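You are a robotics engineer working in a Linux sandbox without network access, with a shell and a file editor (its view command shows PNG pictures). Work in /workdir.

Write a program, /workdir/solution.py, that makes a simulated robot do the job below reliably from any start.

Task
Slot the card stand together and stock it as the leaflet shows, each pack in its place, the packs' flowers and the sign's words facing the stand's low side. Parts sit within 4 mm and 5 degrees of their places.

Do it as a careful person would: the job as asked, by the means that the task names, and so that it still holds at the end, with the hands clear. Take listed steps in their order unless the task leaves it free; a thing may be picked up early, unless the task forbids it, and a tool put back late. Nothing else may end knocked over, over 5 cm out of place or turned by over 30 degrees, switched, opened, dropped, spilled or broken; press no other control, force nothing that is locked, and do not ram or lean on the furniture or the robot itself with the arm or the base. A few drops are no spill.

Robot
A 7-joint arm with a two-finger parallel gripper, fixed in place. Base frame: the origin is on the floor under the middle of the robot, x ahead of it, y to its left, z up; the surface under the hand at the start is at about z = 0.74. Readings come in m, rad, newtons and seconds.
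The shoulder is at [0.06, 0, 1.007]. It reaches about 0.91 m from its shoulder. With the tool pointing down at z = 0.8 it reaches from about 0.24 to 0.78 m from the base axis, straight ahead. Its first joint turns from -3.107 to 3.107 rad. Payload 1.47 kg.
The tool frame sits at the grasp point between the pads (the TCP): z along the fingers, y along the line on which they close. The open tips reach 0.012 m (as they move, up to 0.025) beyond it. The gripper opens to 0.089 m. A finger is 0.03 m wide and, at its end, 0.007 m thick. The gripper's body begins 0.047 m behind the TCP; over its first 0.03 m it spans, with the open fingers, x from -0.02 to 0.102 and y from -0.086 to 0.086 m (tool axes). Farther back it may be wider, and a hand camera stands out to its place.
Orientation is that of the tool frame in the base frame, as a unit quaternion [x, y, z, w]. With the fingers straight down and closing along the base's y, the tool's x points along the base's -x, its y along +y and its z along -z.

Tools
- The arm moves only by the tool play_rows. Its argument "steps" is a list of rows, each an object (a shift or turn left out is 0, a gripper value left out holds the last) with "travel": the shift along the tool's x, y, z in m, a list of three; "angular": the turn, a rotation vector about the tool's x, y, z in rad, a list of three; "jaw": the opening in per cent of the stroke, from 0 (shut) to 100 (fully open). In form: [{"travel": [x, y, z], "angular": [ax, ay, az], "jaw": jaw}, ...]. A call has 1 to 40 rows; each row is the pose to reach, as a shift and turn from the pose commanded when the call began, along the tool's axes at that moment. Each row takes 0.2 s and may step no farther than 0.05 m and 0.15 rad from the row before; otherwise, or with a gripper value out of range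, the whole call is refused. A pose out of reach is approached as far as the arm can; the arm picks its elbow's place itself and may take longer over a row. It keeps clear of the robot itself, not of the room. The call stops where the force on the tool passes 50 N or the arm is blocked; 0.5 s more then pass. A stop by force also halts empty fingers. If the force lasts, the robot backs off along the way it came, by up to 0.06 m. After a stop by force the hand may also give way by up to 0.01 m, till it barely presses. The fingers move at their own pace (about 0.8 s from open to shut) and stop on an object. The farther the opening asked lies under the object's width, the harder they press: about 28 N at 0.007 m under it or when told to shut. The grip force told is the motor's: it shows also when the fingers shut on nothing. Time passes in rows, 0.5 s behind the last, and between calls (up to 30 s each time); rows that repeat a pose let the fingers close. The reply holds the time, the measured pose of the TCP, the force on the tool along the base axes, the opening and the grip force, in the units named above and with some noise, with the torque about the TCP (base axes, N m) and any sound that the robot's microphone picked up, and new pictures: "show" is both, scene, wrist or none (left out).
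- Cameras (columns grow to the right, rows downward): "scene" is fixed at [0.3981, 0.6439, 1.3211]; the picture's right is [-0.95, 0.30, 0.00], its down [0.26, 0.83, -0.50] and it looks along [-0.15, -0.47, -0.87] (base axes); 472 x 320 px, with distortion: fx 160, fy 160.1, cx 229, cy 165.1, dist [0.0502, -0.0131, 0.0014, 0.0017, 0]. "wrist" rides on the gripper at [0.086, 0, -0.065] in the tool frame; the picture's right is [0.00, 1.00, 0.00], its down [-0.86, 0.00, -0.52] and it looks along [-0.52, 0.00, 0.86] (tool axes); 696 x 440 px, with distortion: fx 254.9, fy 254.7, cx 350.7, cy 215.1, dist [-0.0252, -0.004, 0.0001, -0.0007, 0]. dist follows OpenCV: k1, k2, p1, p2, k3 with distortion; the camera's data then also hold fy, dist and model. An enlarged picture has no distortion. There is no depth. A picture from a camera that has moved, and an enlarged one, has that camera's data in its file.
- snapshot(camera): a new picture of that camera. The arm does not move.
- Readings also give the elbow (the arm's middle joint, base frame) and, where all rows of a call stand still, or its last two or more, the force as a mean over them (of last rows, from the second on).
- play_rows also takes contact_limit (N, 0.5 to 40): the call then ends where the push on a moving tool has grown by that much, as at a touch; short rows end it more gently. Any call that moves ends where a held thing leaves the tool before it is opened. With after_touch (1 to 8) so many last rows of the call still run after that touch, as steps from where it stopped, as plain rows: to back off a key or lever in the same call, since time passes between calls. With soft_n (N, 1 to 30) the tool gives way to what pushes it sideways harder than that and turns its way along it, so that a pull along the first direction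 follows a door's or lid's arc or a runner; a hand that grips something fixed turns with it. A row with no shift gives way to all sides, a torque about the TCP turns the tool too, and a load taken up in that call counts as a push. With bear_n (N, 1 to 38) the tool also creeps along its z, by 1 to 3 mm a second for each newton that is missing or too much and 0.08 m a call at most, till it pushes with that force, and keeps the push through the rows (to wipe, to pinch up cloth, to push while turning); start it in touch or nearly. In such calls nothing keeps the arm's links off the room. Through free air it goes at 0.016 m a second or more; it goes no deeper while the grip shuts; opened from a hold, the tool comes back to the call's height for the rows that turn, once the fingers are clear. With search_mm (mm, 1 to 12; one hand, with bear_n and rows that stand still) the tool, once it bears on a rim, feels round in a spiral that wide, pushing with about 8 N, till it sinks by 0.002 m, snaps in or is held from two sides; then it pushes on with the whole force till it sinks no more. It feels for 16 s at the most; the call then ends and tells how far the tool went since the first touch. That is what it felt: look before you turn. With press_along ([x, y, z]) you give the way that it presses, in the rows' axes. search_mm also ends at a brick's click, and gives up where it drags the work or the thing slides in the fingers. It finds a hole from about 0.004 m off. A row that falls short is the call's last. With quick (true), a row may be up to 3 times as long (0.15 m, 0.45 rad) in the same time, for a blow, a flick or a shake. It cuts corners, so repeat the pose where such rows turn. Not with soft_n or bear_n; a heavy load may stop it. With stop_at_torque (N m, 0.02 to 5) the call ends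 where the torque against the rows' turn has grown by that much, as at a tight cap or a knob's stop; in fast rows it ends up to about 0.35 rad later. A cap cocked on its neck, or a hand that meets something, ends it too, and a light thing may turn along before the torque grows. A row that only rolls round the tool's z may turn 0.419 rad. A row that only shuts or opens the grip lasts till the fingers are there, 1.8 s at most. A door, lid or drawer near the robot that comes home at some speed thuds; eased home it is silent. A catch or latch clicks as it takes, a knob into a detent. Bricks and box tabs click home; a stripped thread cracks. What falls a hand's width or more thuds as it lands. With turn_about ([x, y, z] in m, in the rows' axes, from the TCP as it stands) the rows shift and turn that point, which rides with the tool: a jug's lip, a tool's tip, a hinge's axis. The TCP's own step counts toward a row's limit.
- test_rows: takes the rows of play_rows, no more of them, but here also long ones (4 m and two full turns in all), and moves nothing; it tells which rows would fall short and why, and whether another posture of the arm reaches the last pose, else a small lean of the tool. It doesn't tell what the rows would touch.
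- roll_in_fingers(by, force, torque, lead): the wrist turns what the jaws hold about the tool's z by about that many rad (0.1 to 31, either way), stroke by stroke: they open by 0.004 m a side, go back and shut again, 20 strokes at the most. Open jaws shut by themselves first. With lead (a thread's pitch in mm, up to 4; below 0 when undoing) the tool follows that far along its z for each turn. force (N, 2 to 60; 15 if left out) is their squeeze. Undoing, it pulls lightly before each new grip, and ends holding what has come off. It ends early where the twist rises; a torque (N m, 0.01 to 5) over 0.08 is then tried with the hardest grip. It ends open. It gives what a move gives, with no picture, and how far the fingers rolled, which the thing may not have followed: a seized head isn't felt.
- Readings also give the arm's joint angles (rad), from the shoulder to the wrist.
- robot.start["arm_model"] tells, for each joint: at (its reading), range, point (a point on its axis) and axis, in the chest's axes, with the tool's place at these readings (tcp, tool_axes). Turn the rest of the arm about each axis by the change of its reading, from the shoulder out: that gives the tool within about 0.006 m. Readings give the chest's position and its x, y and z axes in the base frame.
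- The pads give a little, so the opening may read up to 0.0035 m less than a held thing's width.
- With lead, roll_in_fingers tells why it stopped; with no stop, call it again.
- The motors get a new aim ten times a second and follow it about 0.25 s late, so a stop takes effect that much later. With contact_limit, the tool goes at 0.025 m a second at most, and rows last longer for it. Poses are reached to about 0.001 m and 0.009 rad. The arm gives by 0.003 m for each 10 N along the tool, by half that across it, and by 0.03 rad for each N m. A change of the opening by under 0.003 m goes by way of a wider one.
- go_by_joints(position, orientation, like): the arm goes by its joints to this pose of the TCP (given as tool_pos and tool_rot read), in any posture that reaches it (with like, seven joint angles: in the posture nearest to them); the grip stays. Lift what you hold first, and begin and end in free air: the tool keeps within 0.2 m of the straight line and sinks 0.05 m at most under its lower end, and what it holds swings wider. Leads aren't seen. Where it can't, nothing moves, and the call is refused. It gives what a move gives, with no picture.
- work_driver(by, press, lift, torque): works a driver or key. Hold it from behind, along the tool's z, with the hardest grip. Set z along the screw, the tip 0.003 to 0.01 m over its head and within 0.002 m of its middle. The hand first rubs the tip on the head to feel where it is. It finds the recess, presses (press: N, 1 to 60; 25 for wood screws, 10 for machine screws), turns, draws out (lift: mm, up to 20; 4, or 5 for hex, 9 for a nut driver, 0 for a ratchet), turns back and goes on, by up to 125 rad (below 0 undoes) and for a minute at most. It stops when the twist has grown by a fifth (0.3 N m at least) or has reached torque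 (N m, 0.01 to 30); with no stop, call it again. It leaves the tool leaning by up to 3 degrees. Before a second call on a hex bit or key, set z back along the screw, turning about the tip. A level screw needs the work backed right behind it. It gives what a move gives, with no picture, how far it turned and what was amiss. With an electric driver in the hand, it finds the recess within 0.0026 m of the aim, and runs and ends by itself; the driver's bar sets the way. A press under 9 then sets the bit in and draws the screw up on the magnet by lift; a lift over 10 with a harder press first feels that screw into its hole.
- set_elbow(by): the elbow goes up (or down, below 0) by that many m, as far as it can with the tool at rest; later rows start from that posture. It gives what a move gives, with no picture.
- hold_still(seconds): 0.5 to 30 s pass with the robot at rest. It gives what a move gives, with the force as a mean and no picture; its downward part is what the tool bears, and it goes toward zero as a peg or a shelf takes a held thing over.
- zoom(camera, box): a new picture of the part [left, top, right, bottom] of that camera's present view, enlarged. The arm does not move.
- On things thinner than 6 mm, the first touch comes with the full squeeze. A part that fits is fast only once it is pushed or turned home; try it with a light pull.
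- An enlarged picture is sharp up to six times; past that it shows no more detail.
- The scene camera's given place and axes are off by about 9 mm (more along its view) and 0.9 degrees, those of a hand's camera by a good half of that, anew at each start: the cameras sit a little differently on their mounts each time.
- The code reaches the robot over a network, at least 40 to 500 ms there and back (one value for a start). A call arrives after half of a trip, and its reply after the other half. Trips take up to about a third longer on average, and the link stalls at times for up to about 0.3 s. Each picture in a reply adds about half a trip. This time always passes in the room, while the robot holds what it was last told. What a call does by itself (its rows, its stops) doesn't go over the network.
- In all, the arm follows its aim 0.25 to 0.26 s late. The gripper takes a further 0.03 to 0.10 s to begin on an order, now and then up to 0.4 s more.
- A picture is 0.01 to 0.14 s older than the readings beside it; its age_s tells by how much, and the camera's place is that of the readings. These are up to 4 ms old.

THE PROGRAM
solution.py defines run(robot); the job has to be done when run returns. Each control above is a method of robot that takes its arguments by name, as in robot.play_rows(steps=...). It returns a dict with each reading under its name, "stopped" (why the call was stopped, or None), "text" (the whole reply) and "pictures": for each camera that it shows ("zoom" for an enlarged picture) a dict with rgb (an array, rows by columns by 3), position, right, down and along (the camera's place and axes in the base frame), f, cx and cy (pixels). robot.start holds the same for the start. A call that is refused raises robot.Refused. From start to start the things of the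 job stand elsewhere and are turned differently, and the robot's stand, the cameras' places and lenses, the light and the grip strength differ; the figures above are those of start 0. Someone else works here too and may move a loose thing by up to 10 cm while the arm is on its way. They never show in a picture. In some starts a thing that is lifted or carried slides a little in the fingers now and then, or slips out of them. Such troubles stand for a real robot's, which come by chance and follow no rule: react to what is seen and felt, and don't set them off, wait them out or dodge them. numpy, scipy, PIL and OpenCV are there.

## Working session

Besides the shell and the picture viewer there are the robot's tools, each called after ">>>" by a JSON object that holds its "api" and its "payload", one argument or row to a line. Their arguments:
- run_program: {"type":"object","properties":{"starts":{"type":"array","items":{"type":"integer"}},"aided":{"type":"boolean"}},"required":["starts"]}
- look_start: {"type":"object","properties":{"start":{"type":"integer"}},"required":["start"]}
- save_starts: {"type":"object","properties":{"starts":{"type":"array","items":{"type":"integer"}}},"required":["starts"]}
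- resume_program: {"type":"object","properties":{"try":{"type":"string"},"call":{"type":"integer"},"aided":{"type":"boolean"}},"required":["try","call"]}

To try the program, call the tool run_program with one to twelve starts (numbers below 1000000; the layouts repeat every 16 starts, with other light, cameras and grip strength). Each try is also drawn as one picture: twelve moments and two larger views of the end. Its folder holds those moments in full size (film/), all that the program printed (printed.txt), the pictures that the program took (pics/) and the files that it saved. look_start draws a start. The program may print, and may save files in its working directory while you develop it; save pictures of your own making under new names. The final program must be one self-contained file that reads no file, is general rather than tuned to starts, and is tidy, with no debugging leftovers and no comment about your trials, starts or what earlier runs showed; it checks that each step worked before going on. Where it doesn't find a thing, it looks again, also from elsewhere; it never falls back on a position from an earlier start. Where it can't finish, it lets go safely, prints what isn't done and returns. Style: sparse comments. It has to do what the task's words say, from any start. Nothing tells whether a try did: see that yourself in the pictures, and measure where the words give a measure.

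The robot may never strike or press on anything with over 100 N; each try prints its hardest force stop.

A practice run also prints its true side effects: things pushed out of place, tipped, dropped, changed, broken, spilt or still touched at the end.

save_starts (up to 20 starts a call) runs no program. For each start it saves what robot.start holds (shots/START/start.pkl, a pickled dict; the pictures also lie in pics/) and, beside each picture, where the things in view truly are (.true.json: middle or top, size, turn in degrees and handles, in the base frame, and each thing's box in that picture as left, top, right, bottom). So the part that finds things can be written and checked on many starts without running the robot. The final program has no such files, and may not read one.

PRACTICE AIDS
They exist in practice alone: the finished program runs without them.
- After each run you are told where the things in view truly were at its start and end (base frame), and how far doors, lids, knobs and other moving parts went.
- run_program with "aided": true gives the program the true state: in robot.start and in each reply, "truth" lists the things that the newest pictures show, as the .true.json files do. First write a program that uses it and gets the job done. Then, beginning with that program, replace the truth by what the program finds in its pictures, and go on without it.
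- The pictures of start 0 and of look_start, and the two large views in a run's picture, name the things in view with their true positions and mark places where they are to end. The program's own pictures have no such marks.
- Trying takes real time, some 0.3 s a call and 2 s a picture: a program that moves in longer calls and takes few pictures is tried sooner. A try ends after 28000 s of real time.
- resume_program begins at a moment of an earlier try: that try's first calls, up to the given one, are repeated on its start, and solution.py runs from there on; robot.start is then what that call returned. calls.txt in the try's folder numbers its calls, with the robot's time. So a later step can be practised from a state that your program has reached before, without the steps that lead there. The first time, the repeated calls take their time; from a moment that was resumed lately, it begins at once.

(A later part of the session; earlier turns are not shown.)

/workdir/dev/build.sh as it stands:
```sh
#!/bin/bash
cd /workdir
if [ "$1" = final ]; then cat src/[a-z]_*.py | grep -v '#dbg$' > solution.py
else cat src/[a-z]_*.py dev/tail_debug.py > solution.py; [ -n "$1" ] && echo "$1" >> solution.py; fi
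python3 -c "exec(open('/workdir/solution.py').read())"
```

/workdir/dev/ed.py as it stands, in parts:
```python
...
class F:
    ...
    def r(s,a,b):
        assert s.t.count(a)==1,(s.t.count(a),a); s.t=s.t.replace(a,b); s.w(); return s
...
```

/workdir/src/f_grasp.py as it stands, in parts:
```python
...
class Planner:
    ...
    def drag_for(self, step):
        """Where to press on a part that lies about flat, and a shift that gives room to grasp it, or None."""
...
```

```bash
cd /workdir && cat src/f_grasp.py
```

```text
# ---------------------------------------------------------------- where to hold and where to set down

STEEPEST = np.radians(62)
DRAG_GAP = 8
SKEWS = np.radians((0, 15, -15, 30, -30, 40, -40))
TIPPED = [np.array([i * 0.77, 0, j * 0.64]) for i in (1, -1) for j in (1, -1)]
RESTS = {SIDE: [Z, -X], SHELF: [Z, -Z, *TIPPED], DIVIDER: [Z, X, -X, Y, -Y], PACK: [Z, Y, -Y, -X, X],
         TALL_PANEL: [Z, Y, -Y, -Z], LOW_PANEL: [Z, Y, -Y, X, -X], SIGN: [Z, Y, -Y, X, -X]}


@dataclass(eq=False)
class Hold:
    """The tool's pose in a part's axes, the width between the pads, and how wide they come and go.

    Fingers that come at an edge askew, from the pose `entry`, turn the part as they lift it.
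    """
    tool: np.ndarray
    width: float
    opening: float
    grip: Grip = None
    entry: np.ndarray = None

    def on(self, body):
        return body.pose @ (self.tool if self.entry is None else self.entry)


def crowds(body, other):
    return norm(body.points - other.middle).min() < other.shape.radius + 45


def way_out(tool):
    """The steepest way along which the open fingers leave a thing."""
    return unit(Z - tool[:3, 1] * tool[2, 1])


@lru_cache(maxsize=None)
def pinches(shape):
    """Places where the pads can close on a part, from its faces or its edges: (point, axis, width)."""
    found, ring = [], np.insert(shape.loops[0], 2, np.mean(shape.span), axis=1) @ shape.basis
    depths = np.arange(0.5, FULL_GAP - 8, 0.25)
    for a, b in zip(ring, np.roll(ring, -1, 0)):
        inward = np.cross(Z, unit(b - a) @ shape.basis.T) @ shape.basis
        count = int(norm(b - a) / 14 + 0.6)
        for point in a + np.outer(np.arange(count) + 0.5, b - a) / max(count, 1):
            across = depths[shape.distance(point + np.outer(depths, inward)) > 0].min(initial=np.inf)
            found.append((point + min(6, across / 2) * inward, shape.basis[2], np.ptp(shape.span)))
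            if across < FULL_GAP and inward.sum() > 0:
                found.append((point + across / 2 * inward, inward, across))
    return found


class Planner:
    def __init__(self, scene, kinematics):
        self.scene, self.kinematics = scene, kinematics

    def reaches(self, *poses, easily=False):
        """Whether the arm can take these poses with the forearm clear of everything."""
        k = self.kinematics
        postures = (k.solve(T) if easily else k.posture(T) for T in poses)
        return all(joints is not None and self.scene.lift_needed(k.forearm(joints), 10) < 0 for joints in postures)

    def way_up(self, tool, opening):
        """Poses by which the open hand leaves this one, until it is above all that is near."""
        for distance in (0, 12, 28, 45, 65, 85, 110, 140):
            T = shifted(tool, distance * way_out(tool))
            yield T
            if distance > 40 and self.scene.lift_needed(apply(T, hand_points(opening)[::9]), 6) < 0:
                return

    def has_room(self, body, tool, width, opening, margin):
        """Whether the hand can come to this pose, shut on the body, open and leave."""
        sweep = chain([(tool, width)], ((T, opening) for T in self.way_up(tool, opening)))
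        return all(self.scene.clearance(apply(T, hand_points(gap)), body, margin) >= margin for T, gap in sweep)

    def fitting_hold(self, step):
        """The pose of the part's model and a hold with which it can go straight to its seat, or None."""
        scene, shape, usual = self.scene, step.shape, GRIPS[step.shape]
        width, seat = shape.size @ usual.axis, step.pose_at(scene.foot, step.drop)
        poses = sorted((b.pose for b in step.part.twins if b.pose[2, 2] > 0.6), key=lambda T: apart(T, seat)[1])
        for (easily, margin, slack), T, grip, lean, rise in product(
                ((True, 1.4, 14), (False, 1.2, 8), (False, 0.5, 4)),
                poses, (usual, usual.mirrored()), usual.leans, (0, 2, 3.5, 5)):
            hold = Hold(shifted(grip.tool(lean, width), rise * Z), width, width + slack, grip)
            grasp, seated = T @ hold.tool, seat @ hold.tool
            if (angle_between(grasp[:3, 2], -Z) < STEEPEST
                    and scene.clearance(apply(seated, hand_points(width + grip.slack)), step.part) > grip.slack / 6
                    and self.has_room(step.part, grasp, width, hold.opening, margin)
                    and self.reaches(grasp, shifted(grasp, (shape.size[2] + 15) * Z), seated, easily=easily)):
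                return T, hold
        return None

    def lowered(self, body, point, axis, width, direction, skew):
        """The deepest hold at this pinch that has room, or None, and its pad area."""
        square = frame(point, np.cross(axis, direction), axis, direction)
        askew = square @ pose(turn=skew * X)
        tool = body.pose @ askew
        up, pad = way_out(tool), (PAD + tip_reach(width) * Z) @ tool[:3, :3].T
        leading = pad[pad @ up < (pad @ up).min() + 2].mean(0)
        tool = shifted(tool, -leading + ((leading - pad) @ up).max() * up)
        hand = apply(tool, hand_points(width))
        lowest = hand[:, 2].min() - self.scene.ground(hand, body)[hand[:, 2].argmin()] - 1.3
        sinks = np.unique(np.minimum((14, 8, 4, 1), lowest / up[2]))[::-1]
        for aside, sink, slack in product((0, 10, -10) if width > np.ptp(body.shape.span) else (0,), sinks, (12, 6)):
            entry = inverse(body.pose) @ shifted(tool, aside * np.cross(up, tool[:3, 1]) - sink * up)
            hold = Hold(square @ inverse(askew) @ entry, width, min(width + slack + round(18 * abs(skew)), FULL_GAP),
                        entry=entry if skew else None)
            pads = [apply(hold.tool, PAD + (0, y * (width / 2 - 0.6), tip_reach(width))) for y in (1, -1)]
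            area = (np.maximum(*map(body.shape.distance, pads)) < 0).sum()
            if (area >= (120 if skew else 14) and body.shape.distance(apply(entry, hand_points(hold.opening))).min() > 2
                    and self.has_room(body, hold.on(body), width, hold.opening, 1.2)):
                return hold, area
        return None, 0

    def can_lift(self, body, hold, easily=False):
        grasp = hold.on(body)
        *_, clear = self.way_up(grasp, hold.opening)
        lifted = shifted(grasp, (body.corners[:, 2].max() + 90 - grasp[2, 3]) * Z)
        return self.reaches(grasp, clear, lifted, easily=easily)

    def open_pinches(self, body):
        """Those pinches that have room for a fingertip on either side."""
        for point, axis, width in pinches(body.shape):
            tips = apply(body.pose, point + np.outer((1, -1), axis) * (width / 2 + 8))
            if self.scene.clearance(tips + 0.4 * np.ptp(body.shape.span) * Z, body) > 0:
                yield point, axis, width

    def holds_for(self, body, up, tries=500):
        """Holds on a stray part with which it can be set down with that axis up, with their costs."""
        options, shape, now_up = [], body.shape, body.pose[2, :3]
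        for (point, axis, width), angle in product(self.open_pinches(body), np.radians(np.arange(0, 360, 15))):
            first = unit(np.cross(axis, np.roll(axis, 1)))
            direction = first * np.cos(angle) + np.cross(axis, first) * np.sin(angle)
            at_thin_edge = width == np.ptp(shape.span) <= 6 and shape.distance(point - 7 * direction) > 0
            for skew in SKEWS if at_thin_edge else SKEWS[:1]:
                leans = (angle_between(direction * np.cos(skew) - axis * np.sin(skew), -now_up),
                         angle_between(direction, -unit(up)))
                if max(leans) < STEEPEST:
                    cost = norm(point - shape.centroid) / 60 + np.square(leans).sum() + 2 * abs(skew)
                    options += [(cost, point, side * axis, width, direction, side * skew) for side in (1, -1)]
        for cost, *pinch in sorted(options, key=lambda option: option[0])[:tries]:
            hold, area = self.lowered(body, *pinch)
            if (hold and (apply(hold.tool, hand_points(hold.opening)) @ up).min() > (shape.corners @ up).min() - 1
                    and self.can_lift(body, hold)):
                yield cost - 0.5 * np.log(min(area, 300)) - 0.5 * self.can_lift(body, hold, True), hold

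    def spots(self, body, up):
        """Poses that rest the body on free mat with that axis up, roomy and near ones first."""
        scene, shape, cell = self.scene, body.shape, 2
        size = BOARD.size[:2]
        corner = scene.board.pose @ pose((*BOARD.low[:2], 0))
        free = np.zeros((size[::-1] / cell).astype(int), np.uint8)
        free[8:-8, 12:-1] = 1
        for other in scene.bodies:
            if other is not body:
                outline = apply(inverse(corner), other.corners)[:, :2] / cell
                cv2.fillConvexPoly(free, cv2.convexHull(outline.astype(np.int32)), 0)
        room = cv2.distanceTransform(free, cv2.DIST_L2, 5) * cell
        places, ranked = np.argwhere(room[::7, ::7] > 12)[:, ::-1] * 7 * cell, []
        for yaw in np.arange(8) * np.pi / 4:
            rest = pose(turn=yaw * Z) @ turning(unit(up), Z) @ pose(-shape.middle)
            height = scene.level + MAT_TOP - corner[2, 3] - apply(rest, shape.corners)[:, 2].min()
            cells = ((places[:, None] + apply(rest, shape.points[::4])[:, :2]) / cell).astype(int)
            cells = cells.clip(0, np.array(room.shape[::-1]) - 1)
            turn = apart(corner @ rest, body.pose)[1]
            for place, least in zip(places, room[cells[..., 1], cells[..., 0]].min(1)):
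                if least > 10:
                    T = corner @ shifted(rest, (*place, height))
                    way = norm(apply(T, shape.middle)[:2] - body.middle[:2])
                    ranked.append((0.06 * way + 4 * turn - min(least, 36), T))
        return [T for _, T in sorted(ranked, key=lambda entry: entry[0])]

    def slots(self, body, up):
        """Poses that stand a thin part in a free slot of the panels' rack with that axis up."""
        if np.ptp(body.shape.span) > 4 or up[0]:
            return []
        rest = turning(up, Z) @ pose(-body.shape.middle)
        rest = shifted(rest, (RACKED[LOW_PANEL][0] - apply(rest, body.shape.corners)[:, 2].min()) * Z)
        stood = [Body(body.shape, self.scene.board.pose @ pose((x, y, 0)) @ flip @ rest)
                 for x, y, flip in product(COMB_SLOTS, [np.mean(COMBS)] if up[2] else COMBS, FLIPS[:2])]
        others = [other for other in self.scene.things if other is not body]
        return sorted((b.pose for b in stood if all(gap_between(b, other) > 5 for other in others)),
                      key=lambda T: np.dot(apart(T, body.pose), (1, 100)))

    def leads_on(self, step, T, handier):
        """Whether the part could go from this pose to its seat or to one of the handier rests."""
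        body, before = step.part, step.part.pose
        body.pose = T
        found = self.fitting_hold(step) or any(any(self.holds_for(body, up, 60)) for up in handier)
        body.pose = before
        return bool(found)

    def spot_for(self, step, hold, rank):
        """A pose in which the part, so held, can be set down in its rest of that rank, or None."""
        body, tried, (*handier, up) = step.part, list(step.used_spots), RESTS[step.shape][:rank + 1]
        if angle_between(hold.tool[:3, 2], -unit(up)) > STEEPEST:
            return None
        falls_flat = np.count_nonzero(up) > 1
        for T in self.slots(body, up) + self.spots(body, up):
            if (len(tried) < 90 and all(np.dot(apart(T, other), (1, 100)) > 35 for other in tried)
                    and not (step.makes_way_for and crowds(replace(body, pose=T), step.makes_way_for))):
                tried.append(T)
                tool, rise = T @ hold.tool, 8 if body.shape is SHELF else 3
                if (self.has_room(body, shifted(tool, rise * Z), hold.width, hold.opening, 3)
                        and self.reaches(tool, shifted(tool, 80 * Z), easily=True)
                        and (falls_flat or self.leads_on(step, T, handier))):
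                    return T
        return None

    def turning_hold(self, step):
        """A hold with which a stray part can be set down so that it is handier, or None."""
        for rank, up in enumerate(RESTS[step.shape]):
            ranked = sorted(islice(self.holds_for(step.part, up), 30), key=lambda entry: entry[0])
            first = step.misses % max(len(ranked), 1)
            for _, hold in (ranked[first:] + ranked[:first])[:6 if rank else 20]:
                if self.spot_for(step, hold, rank) is not None:
                    return hold
        return None

    def presses(self, body):
        """Poses in which the fingertips rest on the middle of a part."""
        above = apply(body.pose, body.shape.centroid) + 40 * Z
        for lean, swing in product((0, 25), (0, 1.57, -1.57, 2.8)):
            tool = hand_at(above, heading(yaw_of(self.scene.board.pose) + swing), lean) @ pose(-tip_reach(DRAG_GAP) * Z)
            for _ in range(5):
                tool = shifted(tool, -body.distance(apply(tool, hand_points(DRAG_GAP))).min() * Z)
            yield tool

    def drag_for(self, step):
        """Where to press on a part that lies about flat, and a shift that gives room to grasp it, or None."""
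        scene, body = self.scene, step.part
        if abs(body.pose[2, :3] @ body.shape.basis[2]) < 0.8 or body.middle[2] > scene.level + 35:
            return None
        presses = list(self.presses(body))
        for length, k in product((18, 35, 60, 85, 110, 140), range(8)):
            side = heading(yaw_of(scene.board.pose) + k * np.pi / 4)
            way = np.outer(np.arange(length, 0, -6), side)
            if all(scene.clearance(body.points + by + 2.5 * Z, body) > 0 for by in way):
                roomy = next((T for T in presses
                              if all(self.has_room(body, shifted(T, by), DRAG_GAP, DRAG_GAP, 2) for by in [0 * Z, *way[::3]])
                              and self.reaches(T, shifted(T, 80 * Z), shifted(T, way[0]), easily=True)), None)
                if roomy is not None and self.leads_on(step, shifted(body.pose, way[1]), RESTS[step.shape]):
                    return roomy, way[0]
        return None
```

```bash
cd /workdir && cat src/d_plan.py src/c_arm.py && cat /tmp/h3.py && cat dev/tail_debug.py
```

```text
# ---------------------------------------------------------------- the leaflet

@dataclass
class Grip:
    """How an upright part is held for fitting, in its own axes."""
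    tip: tuple
    camera_side: np.ndarray
    leans: tuple
    slack: float
    watched: tuple

    @property
    def axis(self):
        return abs(np.cross(self.camera_side, Z))

    def mirrored(self):
        flip = np.array([1, -1, 1])
        return replace(self, tip=self.tip * flip, camera_side=self.camera_side * flip, watched=self.watched * flip)

    def tool(self, lean, width):
        return hand_at(self.tip, self.camera_side, lean) @ pose(-tip_reach(width) * Z)


@dataclass
class Step:
    """A part's seat in the stand, and the offsets from it that the part passes on its way in.

    At the height `mouth` it enters a slot without a bevel, and at `halt` it is checked for having
    caught at one end. Where the hand has no room to go all the way, it is let go at the height
    `drop`, bowed forward by `bow` degrees.
    """
    name: str
    shape: Shape
    seat: tuple
    way: list
    colour: str = ''
    mouth: float = np.inf
    halt: float = 0.0
    drop: float = 0.0
    bow: float = 0.0
    part: Body = None
    last_rest: np.ndarray = None
    makes_way_for: Body = None
    used_spots: list = field(default_factory=list)
    misses: int = 0

    def seat_on(self, foot):
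        return foot.pose @ pose(self.seat + SLOT_FLOOR * Z)

    def pose_at(self, foot, height):
        *sideways, heights = np.array(self.way[::-1]).T
        offset = [np.interp(height, heights, values) for values in sideways]
        pivot = pose((4 if self.shape is SIGN else 11) * Z)
        bowed = pivot @ pose(turn=-np.radians(self.bow) * Y) @ inverse(pivot)
        return self.seat_on(foot) @ pose((*offset, height)) @ bowed

    def is_seated(self, foot):
        seat = Body(self.shape, self.seat_on(foot))
        twin = min(self.part.twins, key=lambda body: apart(body.pose, seat.pose)[1])
        off, turn = twin.middle - seat.middle, apart(twin.pose, seat.pose)[1]
        return (norm(off) < 3.3 and off[2] < 2.2 and turn < np.radians(4.5)
                and norm(twin.corners - seat.corners).max() < 5.5)


SLOT_FLOOR = 2.5
GRIPS = {SIDE: Grip((26, 0, 89), X, (0, 10), 8, (23, 0, 135)),
         SHELF: Grip((0, 0, 0), Y, (15, 7), 9, (0, 90, 9)),
         TALL_PANEL: Grip((0, 0, 73), Y, (25, 35, 10, 40), 8, (0, 93, 91)),
         LOW_PANEL: Grip((0, 0, 50), Y, (0, 8), 3, (0, -90, 61)),
         DIVIDER: Grip((-7.5, 0, 44), X, (8, 0), 6, (9.5, 0, 40)),
         PACK: Grip((0, 5, 80), -Y, (0, 15, 30, 40), 7, (0, 35, 105)),
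         SIGN: Grip((0, 57, 32), -Y, (40,), 3, (0, -60, 46))}
HUES = {'pink': -10, 'green': 80, 'yellow': 49, 'blue': -150, 'purple': -68, 'orange': 33}
TIERS = (('front', 'pink', 'green'), ('middle', 'yellow', 'blue'), ('back', 'purple', 'orange'))


def leaflet():
    steps = [Step(f'{name} side', SIDE, (0, y, 0), [(0, 0, 21)], mouth=13.5)
             for name, y in (('left', 83.5), ('right', -83.5))]
    tiers = [(name, colours, 26 * i - 26, 30 * i + 42) for i, (name, *colours) in enumerate(TIERS)]
    steps += [Step(f'{name} shelf', SHELF, (x, 0, z), [(0, 0, 38)], halt=28) for name, _, x, z in tiers]
    for name, _, x, z in tiers:
        way = [(2, 0, 28)] if name == 'back' else [(-2.5, 0, 57), (-1.5, 0, 50), (0, 0, 42), (0.7, 0, 36), (0.4, 0, 28)]
        steps.append(Step(f'{name} tall panel', TALL_PANEL, (x + 13, 0, z - 23.3), way + [(0, 0, 20)]))
    steps.append(Step('low panel', LOW_PANEL, (-39, 0, 18.7), [(-2, 0, 28), (0, 0, 20)], drop=10, bow=2.5))
    steps += [Step(f'{name} divider', DIVIDER, (x, 0, z + 0.5), [(-2, 0, 50), (0, 0, 36), (0, 0, 14)])
              for name, _, x, z in tiers]
    for _, colours, x, z in tiers:
        steps += [Step(f'{colour} pack', PACK, (x, 41.75 * side, z + 9),
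                       [(-2.5, 2.5 * side, 42), (0, -0.8 * side, 34)], colour)
                  for colour, side in zip(colours, (1, -1))]
    return steps + [Step('sign', SIGN, (-69, 0, 0), [(0, 0, 21)], mouth=13.5, drop=10, bow=3.5)]


# ---------------------------------------------------------------- the arm

class Setback(Exception):
    """A step did not work out."""


class Kinematics:
    def __init__(self, start):
        model, chest = start['arm_model'], np.array(start['chest position'])
        self.rest = np.array(model['at'])
        self.axes = unit(np.array(model['axis']))
        self.points = (np.array(model['point']) + chest) * 1000
        self.tool = frame((np.array(model['tcp']) + chest) * 1000, *model['tool_axes'])
        self.low, self.high = np.array(model['range']).T + [[0.04], [-0.04]]
        self.low[1] = -0.9  # keeps the elbow off the robot's body
        self.shoulder = self.points[0]

    def bearing(self, point):
        return np.arctan2(*(point - self.shoulder)[1::-1])

    def swing(self, T):
        """How far the camera's side is turned from pointing away from the robot."""
        return wrap(np.arctan2(T[1, 0] + T[0, 1], T[0, 0] - T[1, 1]) - self.bearing(T[:3, 3]))

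    def _forward(self, joints):
        T, axes, points = np.eye(4), [], []
        for axis, point, angle in zip(self.axes, self.points, joints - self.rest):
            axes.append(T[:3, :3] @ axis)
            points.append(apply(T, point))
            link = pose(turn=axis * angle)
            link[:3, 3] = point - link[:3, :3] @ point
            T = T @ link
        return T @ self.tool, np.array(axes), np.array(points)

    def forearm(self, joints):
        """Points under the forearm, from the wrist to the elbow."""
        elbow, wrist = self._forward(joints)[2][[3, 5]]
        dome = np.array([-Z] + [0.87 * heading(k * np.pi / 4) - 0.5 * Z for k in range(8)])
        return np.vstack([wrist + s * (elbow - wrist) + (75 + 50 * s) * dome for s in np.linspace(0, 1, 8)])

    def solve(self, T, bent_back=False):
        """Joint angles with the elbow up that reach the pose, or None."""
        joints = np.array([self.bearing(T[:3, 3]), 0.3, 0, 1.8, 0, 1.0, -self.swing(T)])
        ease, low = np.array([1, 1, 0.3, 1, 1, 1, 1]), self.low.copy()
        if bent_back:
            joints[5] = -0.6
        else:
            low[5] = 0.3
        for _ in range(70):
            reached, axes, points = self._forward(joints)
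            error = np.r_[(T - reached)[:3, 3] / 300, turn_of(T @ inverse(reached))]
            if norm(error) < 1e-3:
                return joints
            slopes = np.vstack([np.cross(axes, reached[:3, 3] - points).T / 300, axes.T]) * ease
            step = ease * (slopes.T @ np.linalg.solve(slopes @ slopes.T + 2e-3 * np.eye(6), error))
            joints = np.clip(joints + step / max(1, 2 * norm(step)), low, self.high)
        return None

    def posture(self, T):
        joints = self.solve(T)
        return self.solve(T, bent_back=True) if joints is None else joints

    def reaches(self, *poses):
        return all(self.posture(T) is not None for T in poses)

    def drawn_in(self, T):
        """The pose, shifted toward the robot as far as it takes to be within reach."""
        outward = heading(self.bearing(T[:3, 3]))
        poses = (shifted(T, -distance * outward) for distance in range(0, 200, 10))
        return next((near for near in poses if self.reaches(shifted(near, 6 * outward))), T)


class Arm:
    def __init__(self, robot):
        self.robot, self.reply = robot, robot.start
        self.kinematics = Kinematics(robot.start)
        self.lens = Lens()
        self.camera = robot.start['pictures']['wrist']
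        self.biases = []
        self._view_of(self.camera)
        self.aim, self.doubt = self.pose, 1.0

    def _read_pose(self):
        return pose(np.array(self.reply['tool_pos']) * 1000,
                    Rotation.from_quat(self.reply['tool_rot']).as_rotvec())

    @property
    def pose(self):
        """The tool's pose, reckoned like the places of the hand camera."""
        read, bias = self._read_pose(), np.mean(self.biases[-12:], axis=0)
        T = pose(turn=bias[3:]) @ read
        T[:3, 3] = read[:3, 3] + bias[:3]
        return T

    @property
    def gap(self):
        return self.reply['finger_gap'] * 1000

    def _view_of(self, picture):
        view, read = View(picture, self.gap, self.lens), self._read_pose()
        self.biases.append(np.r_[(view.tool - read)[:3, 3], turn_of(view.tool @ inverse(read))])
        return view

    def picture(self, points=None, margin=8.0):
        """An enlarged picture that takes in as many of the points as the camera does."""
        size = np.array(self.camera['rgb'].shape[1::-1])
        low, high = np.zeros(2), size
        if points is not None:
            q = apply(inverse(self.pose @ CAMERA @ self.lens.pose), points)
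            depth = np.maximum(q[:, 2:], 30)
            pixels = (self.camera['cx'], self.camera['cy']) + self.camera['f'] * q[:, :2] / depth
            rim = margin * self.camera['f'] / depth
            low, high = (pixels - rim).min(0).clip(0, size), (pixels + rim).max(0).clip(0, size)
            half = np.maximum(high - low, size / 6) / 2
            middle = ((low + high) / 2).clip(half, size - half)
            low, high = middle - half, middle + half
        reply = self.robot.zoom(camera='wrist', box=[int(v) for v in (*low, *high)])
        return self._view_of(reply['pictures']['zoom'])

    def _note_aim(self, aim, drift, scatter):
        """Keeps track of the commanded pose, round which the tool's true place scatters."""
        distance, angle = apart(aim, self.pose)
        self.doubt += drift ** 2
        gain = self.doubt / (self.doubt + scatter ** 2) if distance < 8 else 1.0
        self.doubt = gain * scatter ** 2
        self.aim = between(aim, self.pose, 0.6 if angle < 0.004 else 1.0)
        self.aim[:3, 3] = between(aim, self.pose, gain)[:3, 3]

    def move(self, *waypoints, pace=40.0, gap=None, limit=None, rest=2):
        """Passes through the poses at so many mm a row; tells whether it got to the end."""
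        path = [self.aim]
        for goal in waypoints:
            count = int(max(np.divide(apart(path[-1], goal), (pace, 0.13)))) + 1
            path += [between(path[-1], goal, k / count) for k in range(1, count + 1)]
        length = apart(path[0], path[-1])[0]
        path += path[-1:] * rest
        jaw = {} if gap is None else {'jaw': float(np.clip(100 * gap / FULL_GAP, 0, 100))}
        options = {} if limit is None else {'contact_limit': limit}
        while len(path) > 1:
            back, rows = inverse(path[0]), []
            for T in path[1:41]:
                rows.append({'travel': ((back @ T)[:3, 3] / 1000).tolist(),
                             'angular': turn_of(back @ T).tolist(), **jaw})
                if norm(rows[-1]['angular']) > 2.9:
                    break
            self.reply = self.robot.play_rows(steps=rows, **options)
            if self.reply['stopped'] or np.dot(apart(self.pose, path[len(rows)]), (1, 100)) > 12:
                passed = [between(a, b, k / 8) for a, b in zip(path, path[1:]) for k in range(9)]
                self._note_aim(min(passed, key=lambda T: np.dot(apart(T, self.pose), (1, 100))), 1, 0.5)
                return False
            path = path[len(rows):]
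        if waypoints:
            self._note_aim(path[0], 0.08 + 0.002 * length, 0.45 + 0.04 * min(pace, length))
        return True

    def set_gap(self, gap):
        self.move(gap=gap, rest=2)

    def is_contorted(self):
        joints = self.kinematics.solve(self.aim)
        return joints is None or (abs(joints - self.reply['joint angles']) > [0.7] * 4 + [1.3] * 3).any()

    def raise_elbow(self):
        if abs(self.reply['joint angles'][2]) > 0.6:
            self.reply = self.robot.set_elbow(by=0.3)
            note('  elbow', self.reply['joint angles'], self.reply['stopped'], show(inverse(self.aim) @ self.pose))  #dbg

    def take_posture(self, goal):
        joints = self.kinematics.posture(goal)
        if joints is None:
            return False
        try:
            self.reply = self.robot.go_by_joints(
                position=(goal[:3, 3] / 1000).tolist(), like=joints.tolist(),
                orientation=Rotation.from_matrix(goal[:3, :3]).as_quat().tolist())
        except self.robot.Refused:
            return False
        self._note_aim(goal, 2, 2)
        return not self.reply['stopped']

    def arc_to(self, end, up, pull):
        """Poses round the robot that keep the wrist in its range and this tool axis near upright."""
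        k, begin = self.kinematics, self.aim
        tilts = [Rotation.align_vectors(T[:3, :3] @ up, Z)[0].as_rotvec() for T in (begin, end)]
        upright, last_upright = (pose(turn=-tilt) @ T for tilt, T in zip(tilts, (begin, end)))
        wrist = self.reply['joint angles'][6]
        round_base = wrap(k.bearing(end[:3, 3]) - k.bearing(begin[:3, 3]))
        spin = round_base + k.swing(end) + wrist - wrap(k.swing(begin) + wrist)
        spin += wrap(yaw_of(last_upright @ inverse(upright)) - spin)
        first = begin[:3, 3] - k.shoulder
        last = apply(pose(turn=-round_base * Z), end[:3, 3] - k.shoulder)
        count = int(max(apart(begin, end)[0] / 36, abs(spin) / 0.24)) + 1
        poses = []
        for s in np.linspace(0, 1, count + 1):
            T = pose(turn=(1 - s) * tilts[0] + s * tilts[1]) @ pose(turn=s * spin * Z) @ upright
            scale = 1 - pull * np.sin(np.pi * s) * (X + Y)
            T[:3, 3] = k.shoulder + apply(pose(turn=s * round_base * Z), first + s * (last - first)) * scale
            poses.append(T)
        return poses
exec(open('/tmp/c.py').read())
for a in sys.argv[1:]:
    sc,steps,st,P=case(a); b=st.part; rel=lambda: (apply(inverse(sc.foot.pose),b.middle).round(),b.pose[2,:3].round(1))
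    for n in range(6):
        t=time.time()
        if P.fitting_hold(st): print('   FIT'); break
        h=P.turning_hold(st)
        if h:
            lean=round(np.degrees(angle_between(h.on(b)[:3,2],-Z)))
            for r in range(len(RESTS[st.shape])):
                T=P.spot_for(st,h,r)
                if T is not None: break
            st.used_spots.append(T); b.pose=T; print('   turn',h.width,lean,'scoop'*(h.entry is not None),'rank',r,*rel(),round(time.time()-t),'s')
            if np.count_nonzero(RESTS[st.shape][r])>1: break
            continue
        d=P.drag_for(st)
        if not d: print('   STUCK',round(time.time()-t),'s'); break
        b.pose=shifted(b.pose,d[1]); print('   drag',d[1]@sc.board.pose[:3,:3],round(time.time()-t),'s')
        if min(gap_between(b,o) for o in sc.bodies if o is not b)>3:
            n_=b.pose[:3,:3]@b.shape.basis[2]; b.pose=pose(b.middle)@turning(n_*np.sign(n_[2]),Z)@pose(-b.middle)@b.pose; b.pose=shifted(b.pose,(sc.level+MAT_TOP-b.corners[:,2].min())*Z)


# ---- development harness
import builtins, pickle, time, traceback, base64, zlib
np.set_printoptions(precision=2, suppress=True, linewidth=200, legacy='1.25')
_log, _jobs, _states, RESUME, UNTIL, DROPS, _arm, _skipped = [], [], [], None, None, None, [], []
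_SH = {s.name: s for s in (FOOT, SIDE, SHELF, TALL_PANEL, LOW_PANEL, DIVIDER, PACK, SIGN)}
def show(T): return '%s %s' % (T[:3, 3], np.degrees(turn_of(T)))
def note(*a): builtins.print(*a, file=_log[0], flush=True)
def print(*a): note('!!', *a, 'call', _jobs[0].arm.robot.calls, 'pic', len(_states)); DROPS and 'slipped' in str(a) or builtins.print(*a)
def _pack(b):
    s = b.shape
    return (s.name, b.pose.copy(), b.colour, b.support)
def _unpack(b): return Body(_SH[b[0]], b[1].copy(), b[2], b[3])
def _state(j):
    s, a = j.scene, j.arm
    d = dict(call=a.robot.calls, gap=a.gap, lens=a.lens.error.copy(), truth=a.robot.truth, biases=list(a.biases[-12:]), step=(j.open_steps() + [j.steps[-1]])[0].name,
             held=j.held and _pack(j.held), in_hand=j.held and inverse(j.hold.tool), kin=dict(a.kinematics.__dict__), cam={k: a.camera[k] for k in ('f', 'cx', 'cy')})
    if s:
        d.update(foot=_pack(s.foot), board=s.board.pose, back=s.back_edge, **{k: [_pack(b) for b in getattr(s, k)] for k in ('loose', 'placed')},
                 parts=[t.part and (s.things.index(t.part) if t.part in s.things else _pack(t.part)) for t in j.steps])
    return d
def _scene(d):
    s = Scene(_unpack(d['foot'])); s.board.pose = d['board']; s.back_edge = d['back']; s.racks = [Body(r, d['board']) for r in RACKS]
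    for k in ('loose', 'placed'): setattr(s, k, [_unpack(b) for b in d[k]])
    return s
def _steps(d, s):
    steps = leaflet()
    for t, p in zip(steps, d['parts']): t.part = p and (s.things[p] if isinstance(p, int) else _unpack(p))
    return steps
_run, _init, _picture, _complete, _set_up = run, Job.__init__, Arm.picture, Job.complete, Job.set_up
def _job_init(self, robot):
    _jobs.append(self)
    if not RESUME: return _init(self, robot)
    d = pickle.loads(zlib.decompress(base64.b64decode(RESUME)))
    a = self.arm = Arm.__new__(Arm); a.robot, a.reply, a.lens, a.biases = robot, robot.start, Lens(), d['biases']
    a.lens.correct(d['lens']); a.camera = dict(d['cam'], rgb=np.zeros((440, 696, 3)))
    a.kinematics = self.kinematics = Kinematics.__new__(Kinematics); a.kinematics.__dict__ = d['kin']
    a.reply = robot.hold_still(seconds=0.5); a.aim = a.pose
    self.scene = _scene(d); self.planner = Planner(self.scene, a.kinematics); self.steps = _steps(d, self.scene)
    self.held = self.hold = self.held_for = self.watch = None
    Job.set_up = lambda self: None
def _new_picture(self, *a, **k):
    v = _picture(self, *a, **k); j = _jobs[0]
    _states.append(dict(_state(j), who=[f.name for f in traceback.extract_stack()[-5:-1]]))
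    if j.held and self.robot.truth and _states[-1]['who'][-1] in ('close_up', 'measure_in_hand'):
        T = v.tool @ inverse(j.hold.tool); m = apply(T, j.held.shape.middle)
        t = min(self.robot.truth, key=lambda t: norm(np.array(t['centre']) * 1000 - m))
        off = (np.array(t['centre']) * 1000 - m + np.mean(self.biases, 0)[:3]) @ T[:3, :3]
        if 2 < norm(off) < 30: note('    TRUE SLIP', t['name'], off, t.get('tilt'))
    return v
def _new_complete(self, step):
    if step.name == UNTIL: raise Setback('until')
    try: _complete(self, step)
    except Setback as e:
        if not DROPS or step.shape in (SIDE, SHELF) or self.held: raise
        print('SKIPPED', step.name); _skipped.append(step.name)
    pickle.dump(_states, open('states.pkl', 'wb'))
_insert, _open = Job.insert, Job.open_steps
def _new_insert(self, step):
    r = self.arm.robot.random
    if DROPS and not step.misses and r.random() < DROPS.get(step.shape.name, 0): _arm[:] = [r.random(), self.hold.width]
    try: _insert(self, step)
    finally: _arm.clear()
Job.insert, Job.open_steps = _new_insert, lambda self: [s for s in _open(self) if s.name not in _skipped]
Job.__init__, Arm.picture, Job.complete = _job_init, _new_picture, _new_complete
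class _Spy:
    def __init__(s, r): s.r, s.calls, s.truth, s.start, s.Refused, s.f = r, 0, None, r.start, r.Refused, open('replies.txt', 'w'); s.random = np.random.default_rng(int(r.start['pictures']['wrist']['rgb'].sum()) if 'wrist' in r.start.get('pictures', ()) else 0)
    def __getattr__(s, n):
        def call(**k):
            if _arm and n == 'play_rows' and len(k['steps']) > 5:
                i = int(_arm[0] * (len(k['steps']) - 3)); rows = k['steps'][:i + 2]
                for row in rows[i:]: row['jaw'] = (_arm[1] + 5) / 0.889
                note('INJECT', i, len(k['steps'])); _arm.clear(); call(steps=rows)
                return dict(call(steps=[{'jaw': 0}]), stopped='left the tool')
            s.calls += 1
            try: r = getattr(s.r, n)(**k)
            except s.Refused as e:
                builtins.print(s.calls, n, 'REFUSED', e, file=s.f, flush=True); note('REFUSED', n, e); raise
            s.truth = r.get('truth')
            builtins.print(s.calls, n, [f.name for f in traceback.extract_stack()[-5:-1] if f.name != 'move'], len(k.get('steps', ())), {q: r.get(q) for q in ('clock', 'tool_pos', 'force', 'finger_gap', 'grip_force', 'joint angles', 'stopped')},
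                           [l for l in r['text'].split('\n') if 'sound' in l.lower() or 'hear' in l.lower() or 'short' in l.lower()], file=s.f, flush=True)
            return r
        return call
def run(robot):
    _log.append(open('log.txt', 'w')); t = time.time()
    try: _run(_Spy(robot))
    except Exception:
        note(traceback.format_exc()); builtins.print(traceback.format_exc()[-400:])
    builtins.print('real', round(time.time() - t), 'cpu', round(time.process_time()))
    pickle.dump(_states, open('states.pkl', 'wb'))
```

```bash
cd /workdir && cat dev/ed.py && cat /tmp/c.py && python3 - <<'E'
exec(open('dev/ed.py').read())
f=F('f')
f.r("for length, k in product((18, 35, 60, 85, 110, 140), range(8)):","for length, k in product((18, 35, 60, 85, 110, 140)[step.drags:], range(8)):")
d=F('d')
d.r("    misses: int = 0\n","    drags: int = 0\n    misses: int = 0\n")
g=F('g')
g.r("""        plan = self.planner.drag_for(step)
        if plan:""","""        plan = self.planner.drag_for(step)
        step.drags = step.drags + 1 if plan else 0
        if plan:""")
E
grep -n "drags" src/*.py
```

```text
import re
class F:
    def __init__(s,n):
        import glob
        s.p=glob.glob('/workdir/src/%s*.py'%n)[0]; s.t=open(s.p).read()
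    def r(s,a,b):
        assert s.t.count(a)==1,(s.t.count(a),a); s.t=s.t.replace(a,b); s.w(); return s
    def between(s,a,b,new):
        i=s.t.index(a); j=s.t.index(b,i+1) if b else len(s.t); s.t=s.t[:i]+new+s.t[j:]; s.w(); return s
    def w(s): open(s.p,'w').write(s.t)
exec(open('/workdir/dev/load.py').read())
_C={}
def case(a):
    run,pic,name=a.split(':'); pic=int(pic)
    if run not in _C: _C[run]=load_run(run)
    s=_C[run][pic]; sc=scene_of(s); steps=_steps(s,sc); st=[t for t in steps if t.name==name][0]
    k=Kinematics.__new__(Kinematics); k.__dict__=s['kin']; P=Planner(sc,k)
    print(a,st.part in sc.loose,apply(inverse(sc.foot.pose),st.part.middle),st.part.pose[2,:3],'z->',(inverse(sc.foot.pose)@st.part.pose)[:3,2])
    return sc,steps,st,P
src/d_plan.py:47:    drags: int = 0
src/f_grasp.py:236:        for length, k in product((18, 35, 60, 85, 110, 140)[step.drags:], range(8)):
src/g_job.py:419:        step.drags = step.drags + 1 if plan else 0
```

```bash
cd /workdir && head -12 runs/023_start81/log.txt | cut -c1-220; cat src/e_scene.py
```

```text
foot views [0.69, 0.62, 0.62, 0.61, 0.6]
!! finding the kit: the foot was not seen well enough call 21 pic 6
foot views [0.91, 0.96, 0.97, 0.96, 0.96]
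orient foot [0.969, 0.898]
  board 0.8 [-0.11 -0.19 -0.19] [ 0.01  0.05 -0.02]
  board 0.96 [0.09 0.02 0.29] [-0.   -0.   -0.35]
orient pack [1.246, 0.867]
orient pack [1.254, 0.875]
orient pack [1.163, 1.027]
orient pack [1.183, 1.089]
orient pack [1.151, 0.995]
orient pack [1.15, 1.056]


# ---------------------------------------------------------------- what stands where

TABLE = 740.0
# How high a part stands in its rack, and up to where the rack hides it.
RACKED = {PACK: (1, 16), TALL_PANEL: (1, 19), SIDE: (1, 19), SHELF: (6, 7), LOW_PANEL: (1, 19),
          SIGN: (1, 14), DIVIDER: (2, 12)}
FAR_SHIFTS = np.array([(x, y, 0, 0, 0, turn) for x in range(-120, 121, 6) for y in range(-120, 121, 6)
                       for turn in np.arange(-10, 11) * 0.04])
MAT_POINTS = np.array([(x, y, MAT_TOP) for x in range(-150, 141, 10) for y in range(-400, 401, 10)])
SURE, LIKELY = 0.75, 0.62


def gap_between(body, other):
    if norm(body.middle - other.middle) > body.shape.radius + other.shape.radius:
        return np.inf
    return other.distance(body.points).min()


def carry(bodies, move):
    for body in bodies:
        body.pose = move @ body.pose


def face_points(x, ys, zs):
    return np.array([(x, y, z) for y in ys for z in zs], float)


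class Scene:
    def __init__(self, foot):
        self.foot, self.loose, self.placed, self.racks = foot, [], [], []
        self.board, self.back_edge = Body(BOARD, foot.pose), None

    @property
    def stand(self):
        return [self.foot] + self.placed

    @property
    def things(self):
        return self.stand + self.loose

    @property
    def bodies(self):
        return self.things + self.racks

    @property
    def level(self):
        return self.foot.pose[2, 3]

    @property
    def top(self):
        return max([self.level + SIDE.size[2]] + [b.corners[:, 2].max() for b in self.things])

    # ---- room

    def off_mat(self, points):
        return (abs(apply(inverse(self.board.pose), points) - BOARD.middle) - BOARD.size / 2)[:, :2].max(1)

    def ground(self, points, stray=None):
        """The height of the mat, the table, the sloping leaflet behind them, or unknown things far off.

        A stray part shows that the table is free as far out as it lies.
        """
        beyond, behind = self.off_mat(points), apply(inverse(self.back_edge), points)[:, 0]
        rise = np.maximum(1.45 * behind, 0.8 * (beyond - 80))
        if stray:
            rise -= (self.ground(stray.corners) - stray.corners[:, 2]).max(initial=0)
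        return self.level + np.where(beyond < 0, MAT_TOP, TABLE_TOP + rise.clip(0, 260)) - 1

    def clearance(self, points, ignored=None, enough=12.0):
        least = min(enough, (points[:, 2] - self.ground(points, ignored)).min())
        points = points[points[:, 2] < self.top + enough]
        for body in self.bodies:
            if body is not ignored and least > 0:
                low, high = body.corners.min(0) - least, body.corners.max(0) + least
                near = points
                for axis in (2, 1, 0):
                    near = near[(near[:, axis] > low[axis]) & (near[:, axis] < high[axis])]
                least = body.distance(near).min(initial=least)
        return least

    def lift_needed(self, points, berth):
        """How far the points must rise to pass over all that is within the berth of them."""
        floor = self.ground(points).clip(self.level + 15) if self.racks else self.top
        lift = (floor - points[:, 2]).max()
        for body in self.bodies:
            centre, sizes, angle = cv2.minAreaRect(body.corners[:, :2].astype(np.float32))
            q = apply(inverse(pose((*centre, 0), np.radians(angle) * Z)), points)
            near = (abs(q[:, :2]) < np.array(sizes) / 2 + berth).all(1)
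            if near.any():
                lift = max(lift, body.corners[:, 2].max() - points[near, 2].min())
        return lift

    def share_seen(self, body, eye):
        return in_sight(body.points, eye, self.bodies).mean()

    # ---- the kit as it is laid out

    def find_board(self, views):
        self.racks = [Body(shape, self.board.pose) for shape in RACKS]
        if not any(self.follow([self.board] + self.racks, views, far=far) for far in (False, True)):
            raise Setback('the work board was not found')
        self.back_edge = self.board.pose @ pose((BOARD.high[0] + 4) * X)

    def rack_top(self, shape):
        return self.level + RACKED[shape][1]

    def refit(self, body, views):
        return fit(body, views, self.bodies, (2, 2, 2, 0.02, 0.02, 0.03), self.rack_top(body.shape))

    def locate_near(self, shape, T, views):
        body, turn = Body(shape, T), 3 / norm(shape.size[:2] / 2)
        others = [b for b in self.things if norm(b.middle - body.middle) > 1]
        search(body, views, others, (2, 2, 2, 0.01, 0.01, turn), self.rack_top(shape), count=300)
        fit(body, views, others, (2, 2, 2, 0.02, 0.02, 0.03), self.rack_top(shape))
        return body

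    def find_racked(self, shape, count, edges, views):
        found = []
        for T in edges.candidates(shape, pose(RACKED[shape][0] * Z), 13, 80):
            if len(found) < count + 10 and all(gap_between(Body(shape, T), b) > 1 for b in self.things):
                found.append(self.locate_near(shape, T, views))
        for _ in range(count):
            best = max(found, key=lambda b: b.support, default=None)
            if best is None or best.support < 0.68:
                return
            self.loose.append(best)
            found = [b for b in found if gap_between(b, best) > 1]
            for body in found:
                if norm(body.middle - best.middle) < 120:
                    self.refit(body, views)

    # ---- colours and print

    def share_printed(self, body, views, side, ys, zs):
        """The share of these points of a pack's face that differ from its plain rim, if they are seen."""
        differs = []
        for view in views:
            rim, colours = (colours_on(body, face_points(9 * side, *grid), side * X, view, self.bodies)
                            for grid in (((-32, 32), range(70, 101, 5)), (ys, zs)))
            if len(rim) > 2:
                card = np.median(rim, 0)
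                differs += list((abs(tint_of(colours) - tint_of(card)) > 0.45 * abs(tint_of(card))) if side < 0
                                else colours.sum(1) < 0.8 * card.sum())
        return np.mean(differs) if len(differs) > 10 else None

    def lettering(self, sign, views):
        """How much the brightness flickers along the line of words, if that is seen."""
        rows = [colours_on(sign, face_points(-2, range(-54, 55, 3), [29]), -X, view, self.bodies) for view in views]
        return max((abs(np.diff(np.log(row.sum(1) + 20))).mean() for row in rows if len(row) > 10), default=None)

    def print_agrees(self, body, views):
        """From 0 to over 1: how well the print lies where the model has it, facing -x."""
        if body.shape is SIGN:
            words = self.lettering(body, views)
            return 0.45 if words is None else min(words / 0.3, 2)
        flower = self.share_printed(body, views, -1, range(-20, 21, 4), (85, 90))
        small_print = self.share_printed(body, views, 1, (-25, -23, -21, 21, 23, 25), range(56, 61))
        return (0.45 if flower is None else flower) + min(small_print or 0, 0.25)

    def orient(self, body, views, flips):
        """Turns the model over so that it faces as the thing does."""
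        first, ranked = replace(body), []
        for flip in flips:
            body.pose = first.flipped(flip).pose
            merit = fit(body, views, self.bodies, (1, 1, 1, 0.01, 0.01, 0.01), pivot=body.shape.middle)
            if body.shape in (PACK, SIGN):
                merit += 0.3 * self.print_agrees(body, views)
            ranked.append((merit + 0.004 * (body.pose[2, 2] + (not ranked)), body.pose, body.support))
        note('orient', body.shape.name, [round(r[0], 3) for r in ranked])  #dbg
        _, body.pose, body.support = max(ranked, key=lambda entry: entry[0])

    def hue_of(self, pack, views):
        rim = np.arange(70, 101, 5)
        patches = [(face_points(0, range(-25, 26, 5), [105]), Z)]
        for side in (1, -1):
            patches += [(face_points(9 * side, (-32, 32), rim), side * X),
                        (face_points(0, [37 * side], rim), side * Y)]
        return np.angle(sum(tint_of(colours_on(pack, *patch, view, self.bodies)).sum()
                            for patch in patches for view in views))

    def name_packs(self, views):
        packs = [b for b in self.loose if b.shape is PACK and not b.colour]
        names = [name for name in HUES if name not in [b.colour for b in self.things]]
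        hues = [self.hue_of(pack, views) for pack in packs]
        note('hues', np.degrees(hues))  #dbg
        misses = wrap(np.subtract.outer(hues, np.radians([HUES[name] for name in names]))) ** 2
        for i, j in zip(*linear_sum_assignment(misses)):
            packs[i].colour = names[j]

    # ---- things that have moved

    def follow(self, bodies, views, held=(), far=False):
        """Moves bodies that belong together to where the views show them; tells whether they do."""
        lead, before = bodies[0], bodies[0].pose
        others = [b for b in self.bodies if b is not lead] + list(held)
        spread = np.array((2, 2, 0.3, 0.001, 0.001, 2.5 / lead.shape.radius))

        def adjust(method, riders, *arguments, **options):
            group = replace(lead, riders=tuple(riders))
            method(group, views, *arguments, self.level + 3, **options)
            carry(bodies, pose(group.pose[:3, 3], yaw_of(group.pose) * Z) @ inverse(lead.pose))
            return group.support

        racks = [body for body in bodies if body in self.racks]
        if far:
            adjust(search, bodies[1:], bodies[1:], (4, 4, 0.1, 0, 0, 0.02), count=2000, seeds=FAR_SHIFTS)
        expected = lead.pose
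        adjust(search, racks, others, spread, count=300)
        support = adjust(fit, racks, others, spread, prior=expected)
        if support < 0.8:
            nearby = lead.pose
            adjust(search, racks, others, spread * (4, 4, 1, 1, 1, 4), count=1200)
            farther = adjust(fit, racks, others, spread)
            if farther > max(support + 0.15, 0.8):
                support = farther
            else:
                carry(bodies, nearby @ inverse(lead.pose))
        note(' ', lead.shape.name, round(support, 2), show(inverse(before) @ lead.pose))  #dbg
        seen = support > (SURE if far else LIKELY)
        if not seen:
            carry(bodies, before @ inverse(lead.pose))
        return seen

    def relocate(self, views, held=()):
        """Finds the stand after a large shift, and the board if that went with it."""
        before, on_board = self.foot.pose, [self.board] + self.racks + self.loose
        if not self.follow(self.stand, views, held, far=True):
            return False
        move = self.foot.pose @ inverse(before)
        carry(on_board, move)
        if not self.follow(on_board, views, held):
            carry(on_board, inverse(move))
        return True

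    def measure(self, body, views, reach):
        """Fits the model where it is, unless the thing is clearly seen somewhere near."""
        others, middle = [b for b in self.bodies if b is not body], body.shape.middle
        arms = np.sqrt((body.shape.size ** 2).sum() - body.shape.size ** 2) / 2
        spread = reach * np.r_[1, 1, 1, 1 / arms]
        tilted, pushed = replace(body), replace(body)
        search(tilted, views, others, spread, pivot=middle)
        search(pushed, views, others, spread * np.repeat((2.5, 0.1), 3), pivot=middle)
        best = max((tilted, pushed), key=lambda guess: fit(guess, views, others, spread, pivot=middle))
        fit(body, views, others, (0.7, 0.7, 0.4, 0.01, 0.01, 0.01), pivot=middle)
        if best.support > body.support + 0.15 / len(views):
            body.pose, body.support = best.pose, best.support

    def settle(self, body):
        """Sets a model squarely on the mat if that is how the thing rests."""
        up = np.round(body.pose[2, :3])
        square = pose(body.middle) @ turning(body.pose[:3, :3] @ unit(up), Z) @ pose(-body.middle) @ body.pose
        sink = apply(square, body.shape.corners)[:, 2].min() - self.level - MAT_TOP
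        if norm(up) == 1 and abs(sink) < 2 and norm(apply(square, body.shape.corners) - body.corners).max() < 1.5:
            body.pose = shifted(square, -0.5 * sink * Z)

    def could_rest(self, body, slack):
        """Whether the body touches something and cuts through nothing."""
        gaps = [gap_between(body, other) for other in self.bodies + [self.board] if other is not body]
        return abs(min(body.corners[:, 2].min() - self.level - TABLE_TOP, *gaps)) < slack

    def unexplained(self, views, known, colour):
        """The views without the edges of the known bodies and, if the colour differs from it, the mat."""
        rest = []
        for view in views:
            mat = colours_on(self.board, MAT_POINTS, Z, view, self.bodies)
            rest.append(view.without(known, tint_of(np.median(mat, 0)) if len(mat) > 20 and colour != 'blue' else None))
        return rest

    def find_strays(self, shape, colour, views):
        """Likely poses of a part that may lie anyhow, first on the board and then beside it."""
        known = [replace(body) for body in self.things]
        for body in known:
            fit(body, views, known + self.racks, (1, 1, 0.5, 0.02, 0.02, 0.01), pivot=body.shape.middle)
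        views = self.unexplained(views, known + self.racks + [self.board], colour)
        for top, within in ((self.top - self.level + 110, lambda points: self.off_mat(points) < 15),
                            (30, lambda points: abs(self.off_mat(points) - 100) < 100)):
            lines = lines_in_space(views, self.level + np.arange(TABLE_TOP, top, 3), 2 * shape.radius, within)
            guesses = [guess for line in lines[:80]
                       for guess in poses_along(shape, line, views, self.level + TABLE_TOP - 3, 12)]
            guesses = distinct((Body(shape, T) for _, T in sorted(guesses, key=lambda guess: -guess[0])), 4)
            found = list(islice((body for body in guesses if self.could_rest(body, 7)), 30))
            for body in found:
                self.measure(body, views, 2)
            found = [body for body in found if body.support > 0.5 and self.could_rest(body, 3)]
            found = list(distinct(sorted(found, key=lambda body: -body.support), 5))
            [note('  stray', round(b.support, 2), apply(inverse(self.foot.pose), b.middle), b.pose[2, :3]) for b in found[:4]]  #dbg
            yield found
```

```bash
cd /workdir && sed -i 's/^        d=P.drag_for(st)$/        d=P.drag_for(st); st.drags+=1/' /tmp/h3.py && dev/build.sh && timeout 500 python3 /tmp/h3.py '020_start35:335:yellow pack' 2>&1 | tail; python3 -m pyflakes solution.py 2>&1 | head
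```

```text
020_start35:335:yellow pack True [  71.79 -384.32   22.93] [1. 0. 0.] z-> [-0.11  0.99  0.  ]
   drag [-18.   0.   0.] 17 s
   drag [-35.   0.   0.] 21 s
   turn 74.25 0  rank 4 [ -68. -196.    8.] [1. 0. 0.] 12 s
   turn 74.25 30  rank 0 [ -40. -210.   51.] [0. 0. 1.] 2 s
   FIT
python3.13: No module named pyflakes
```

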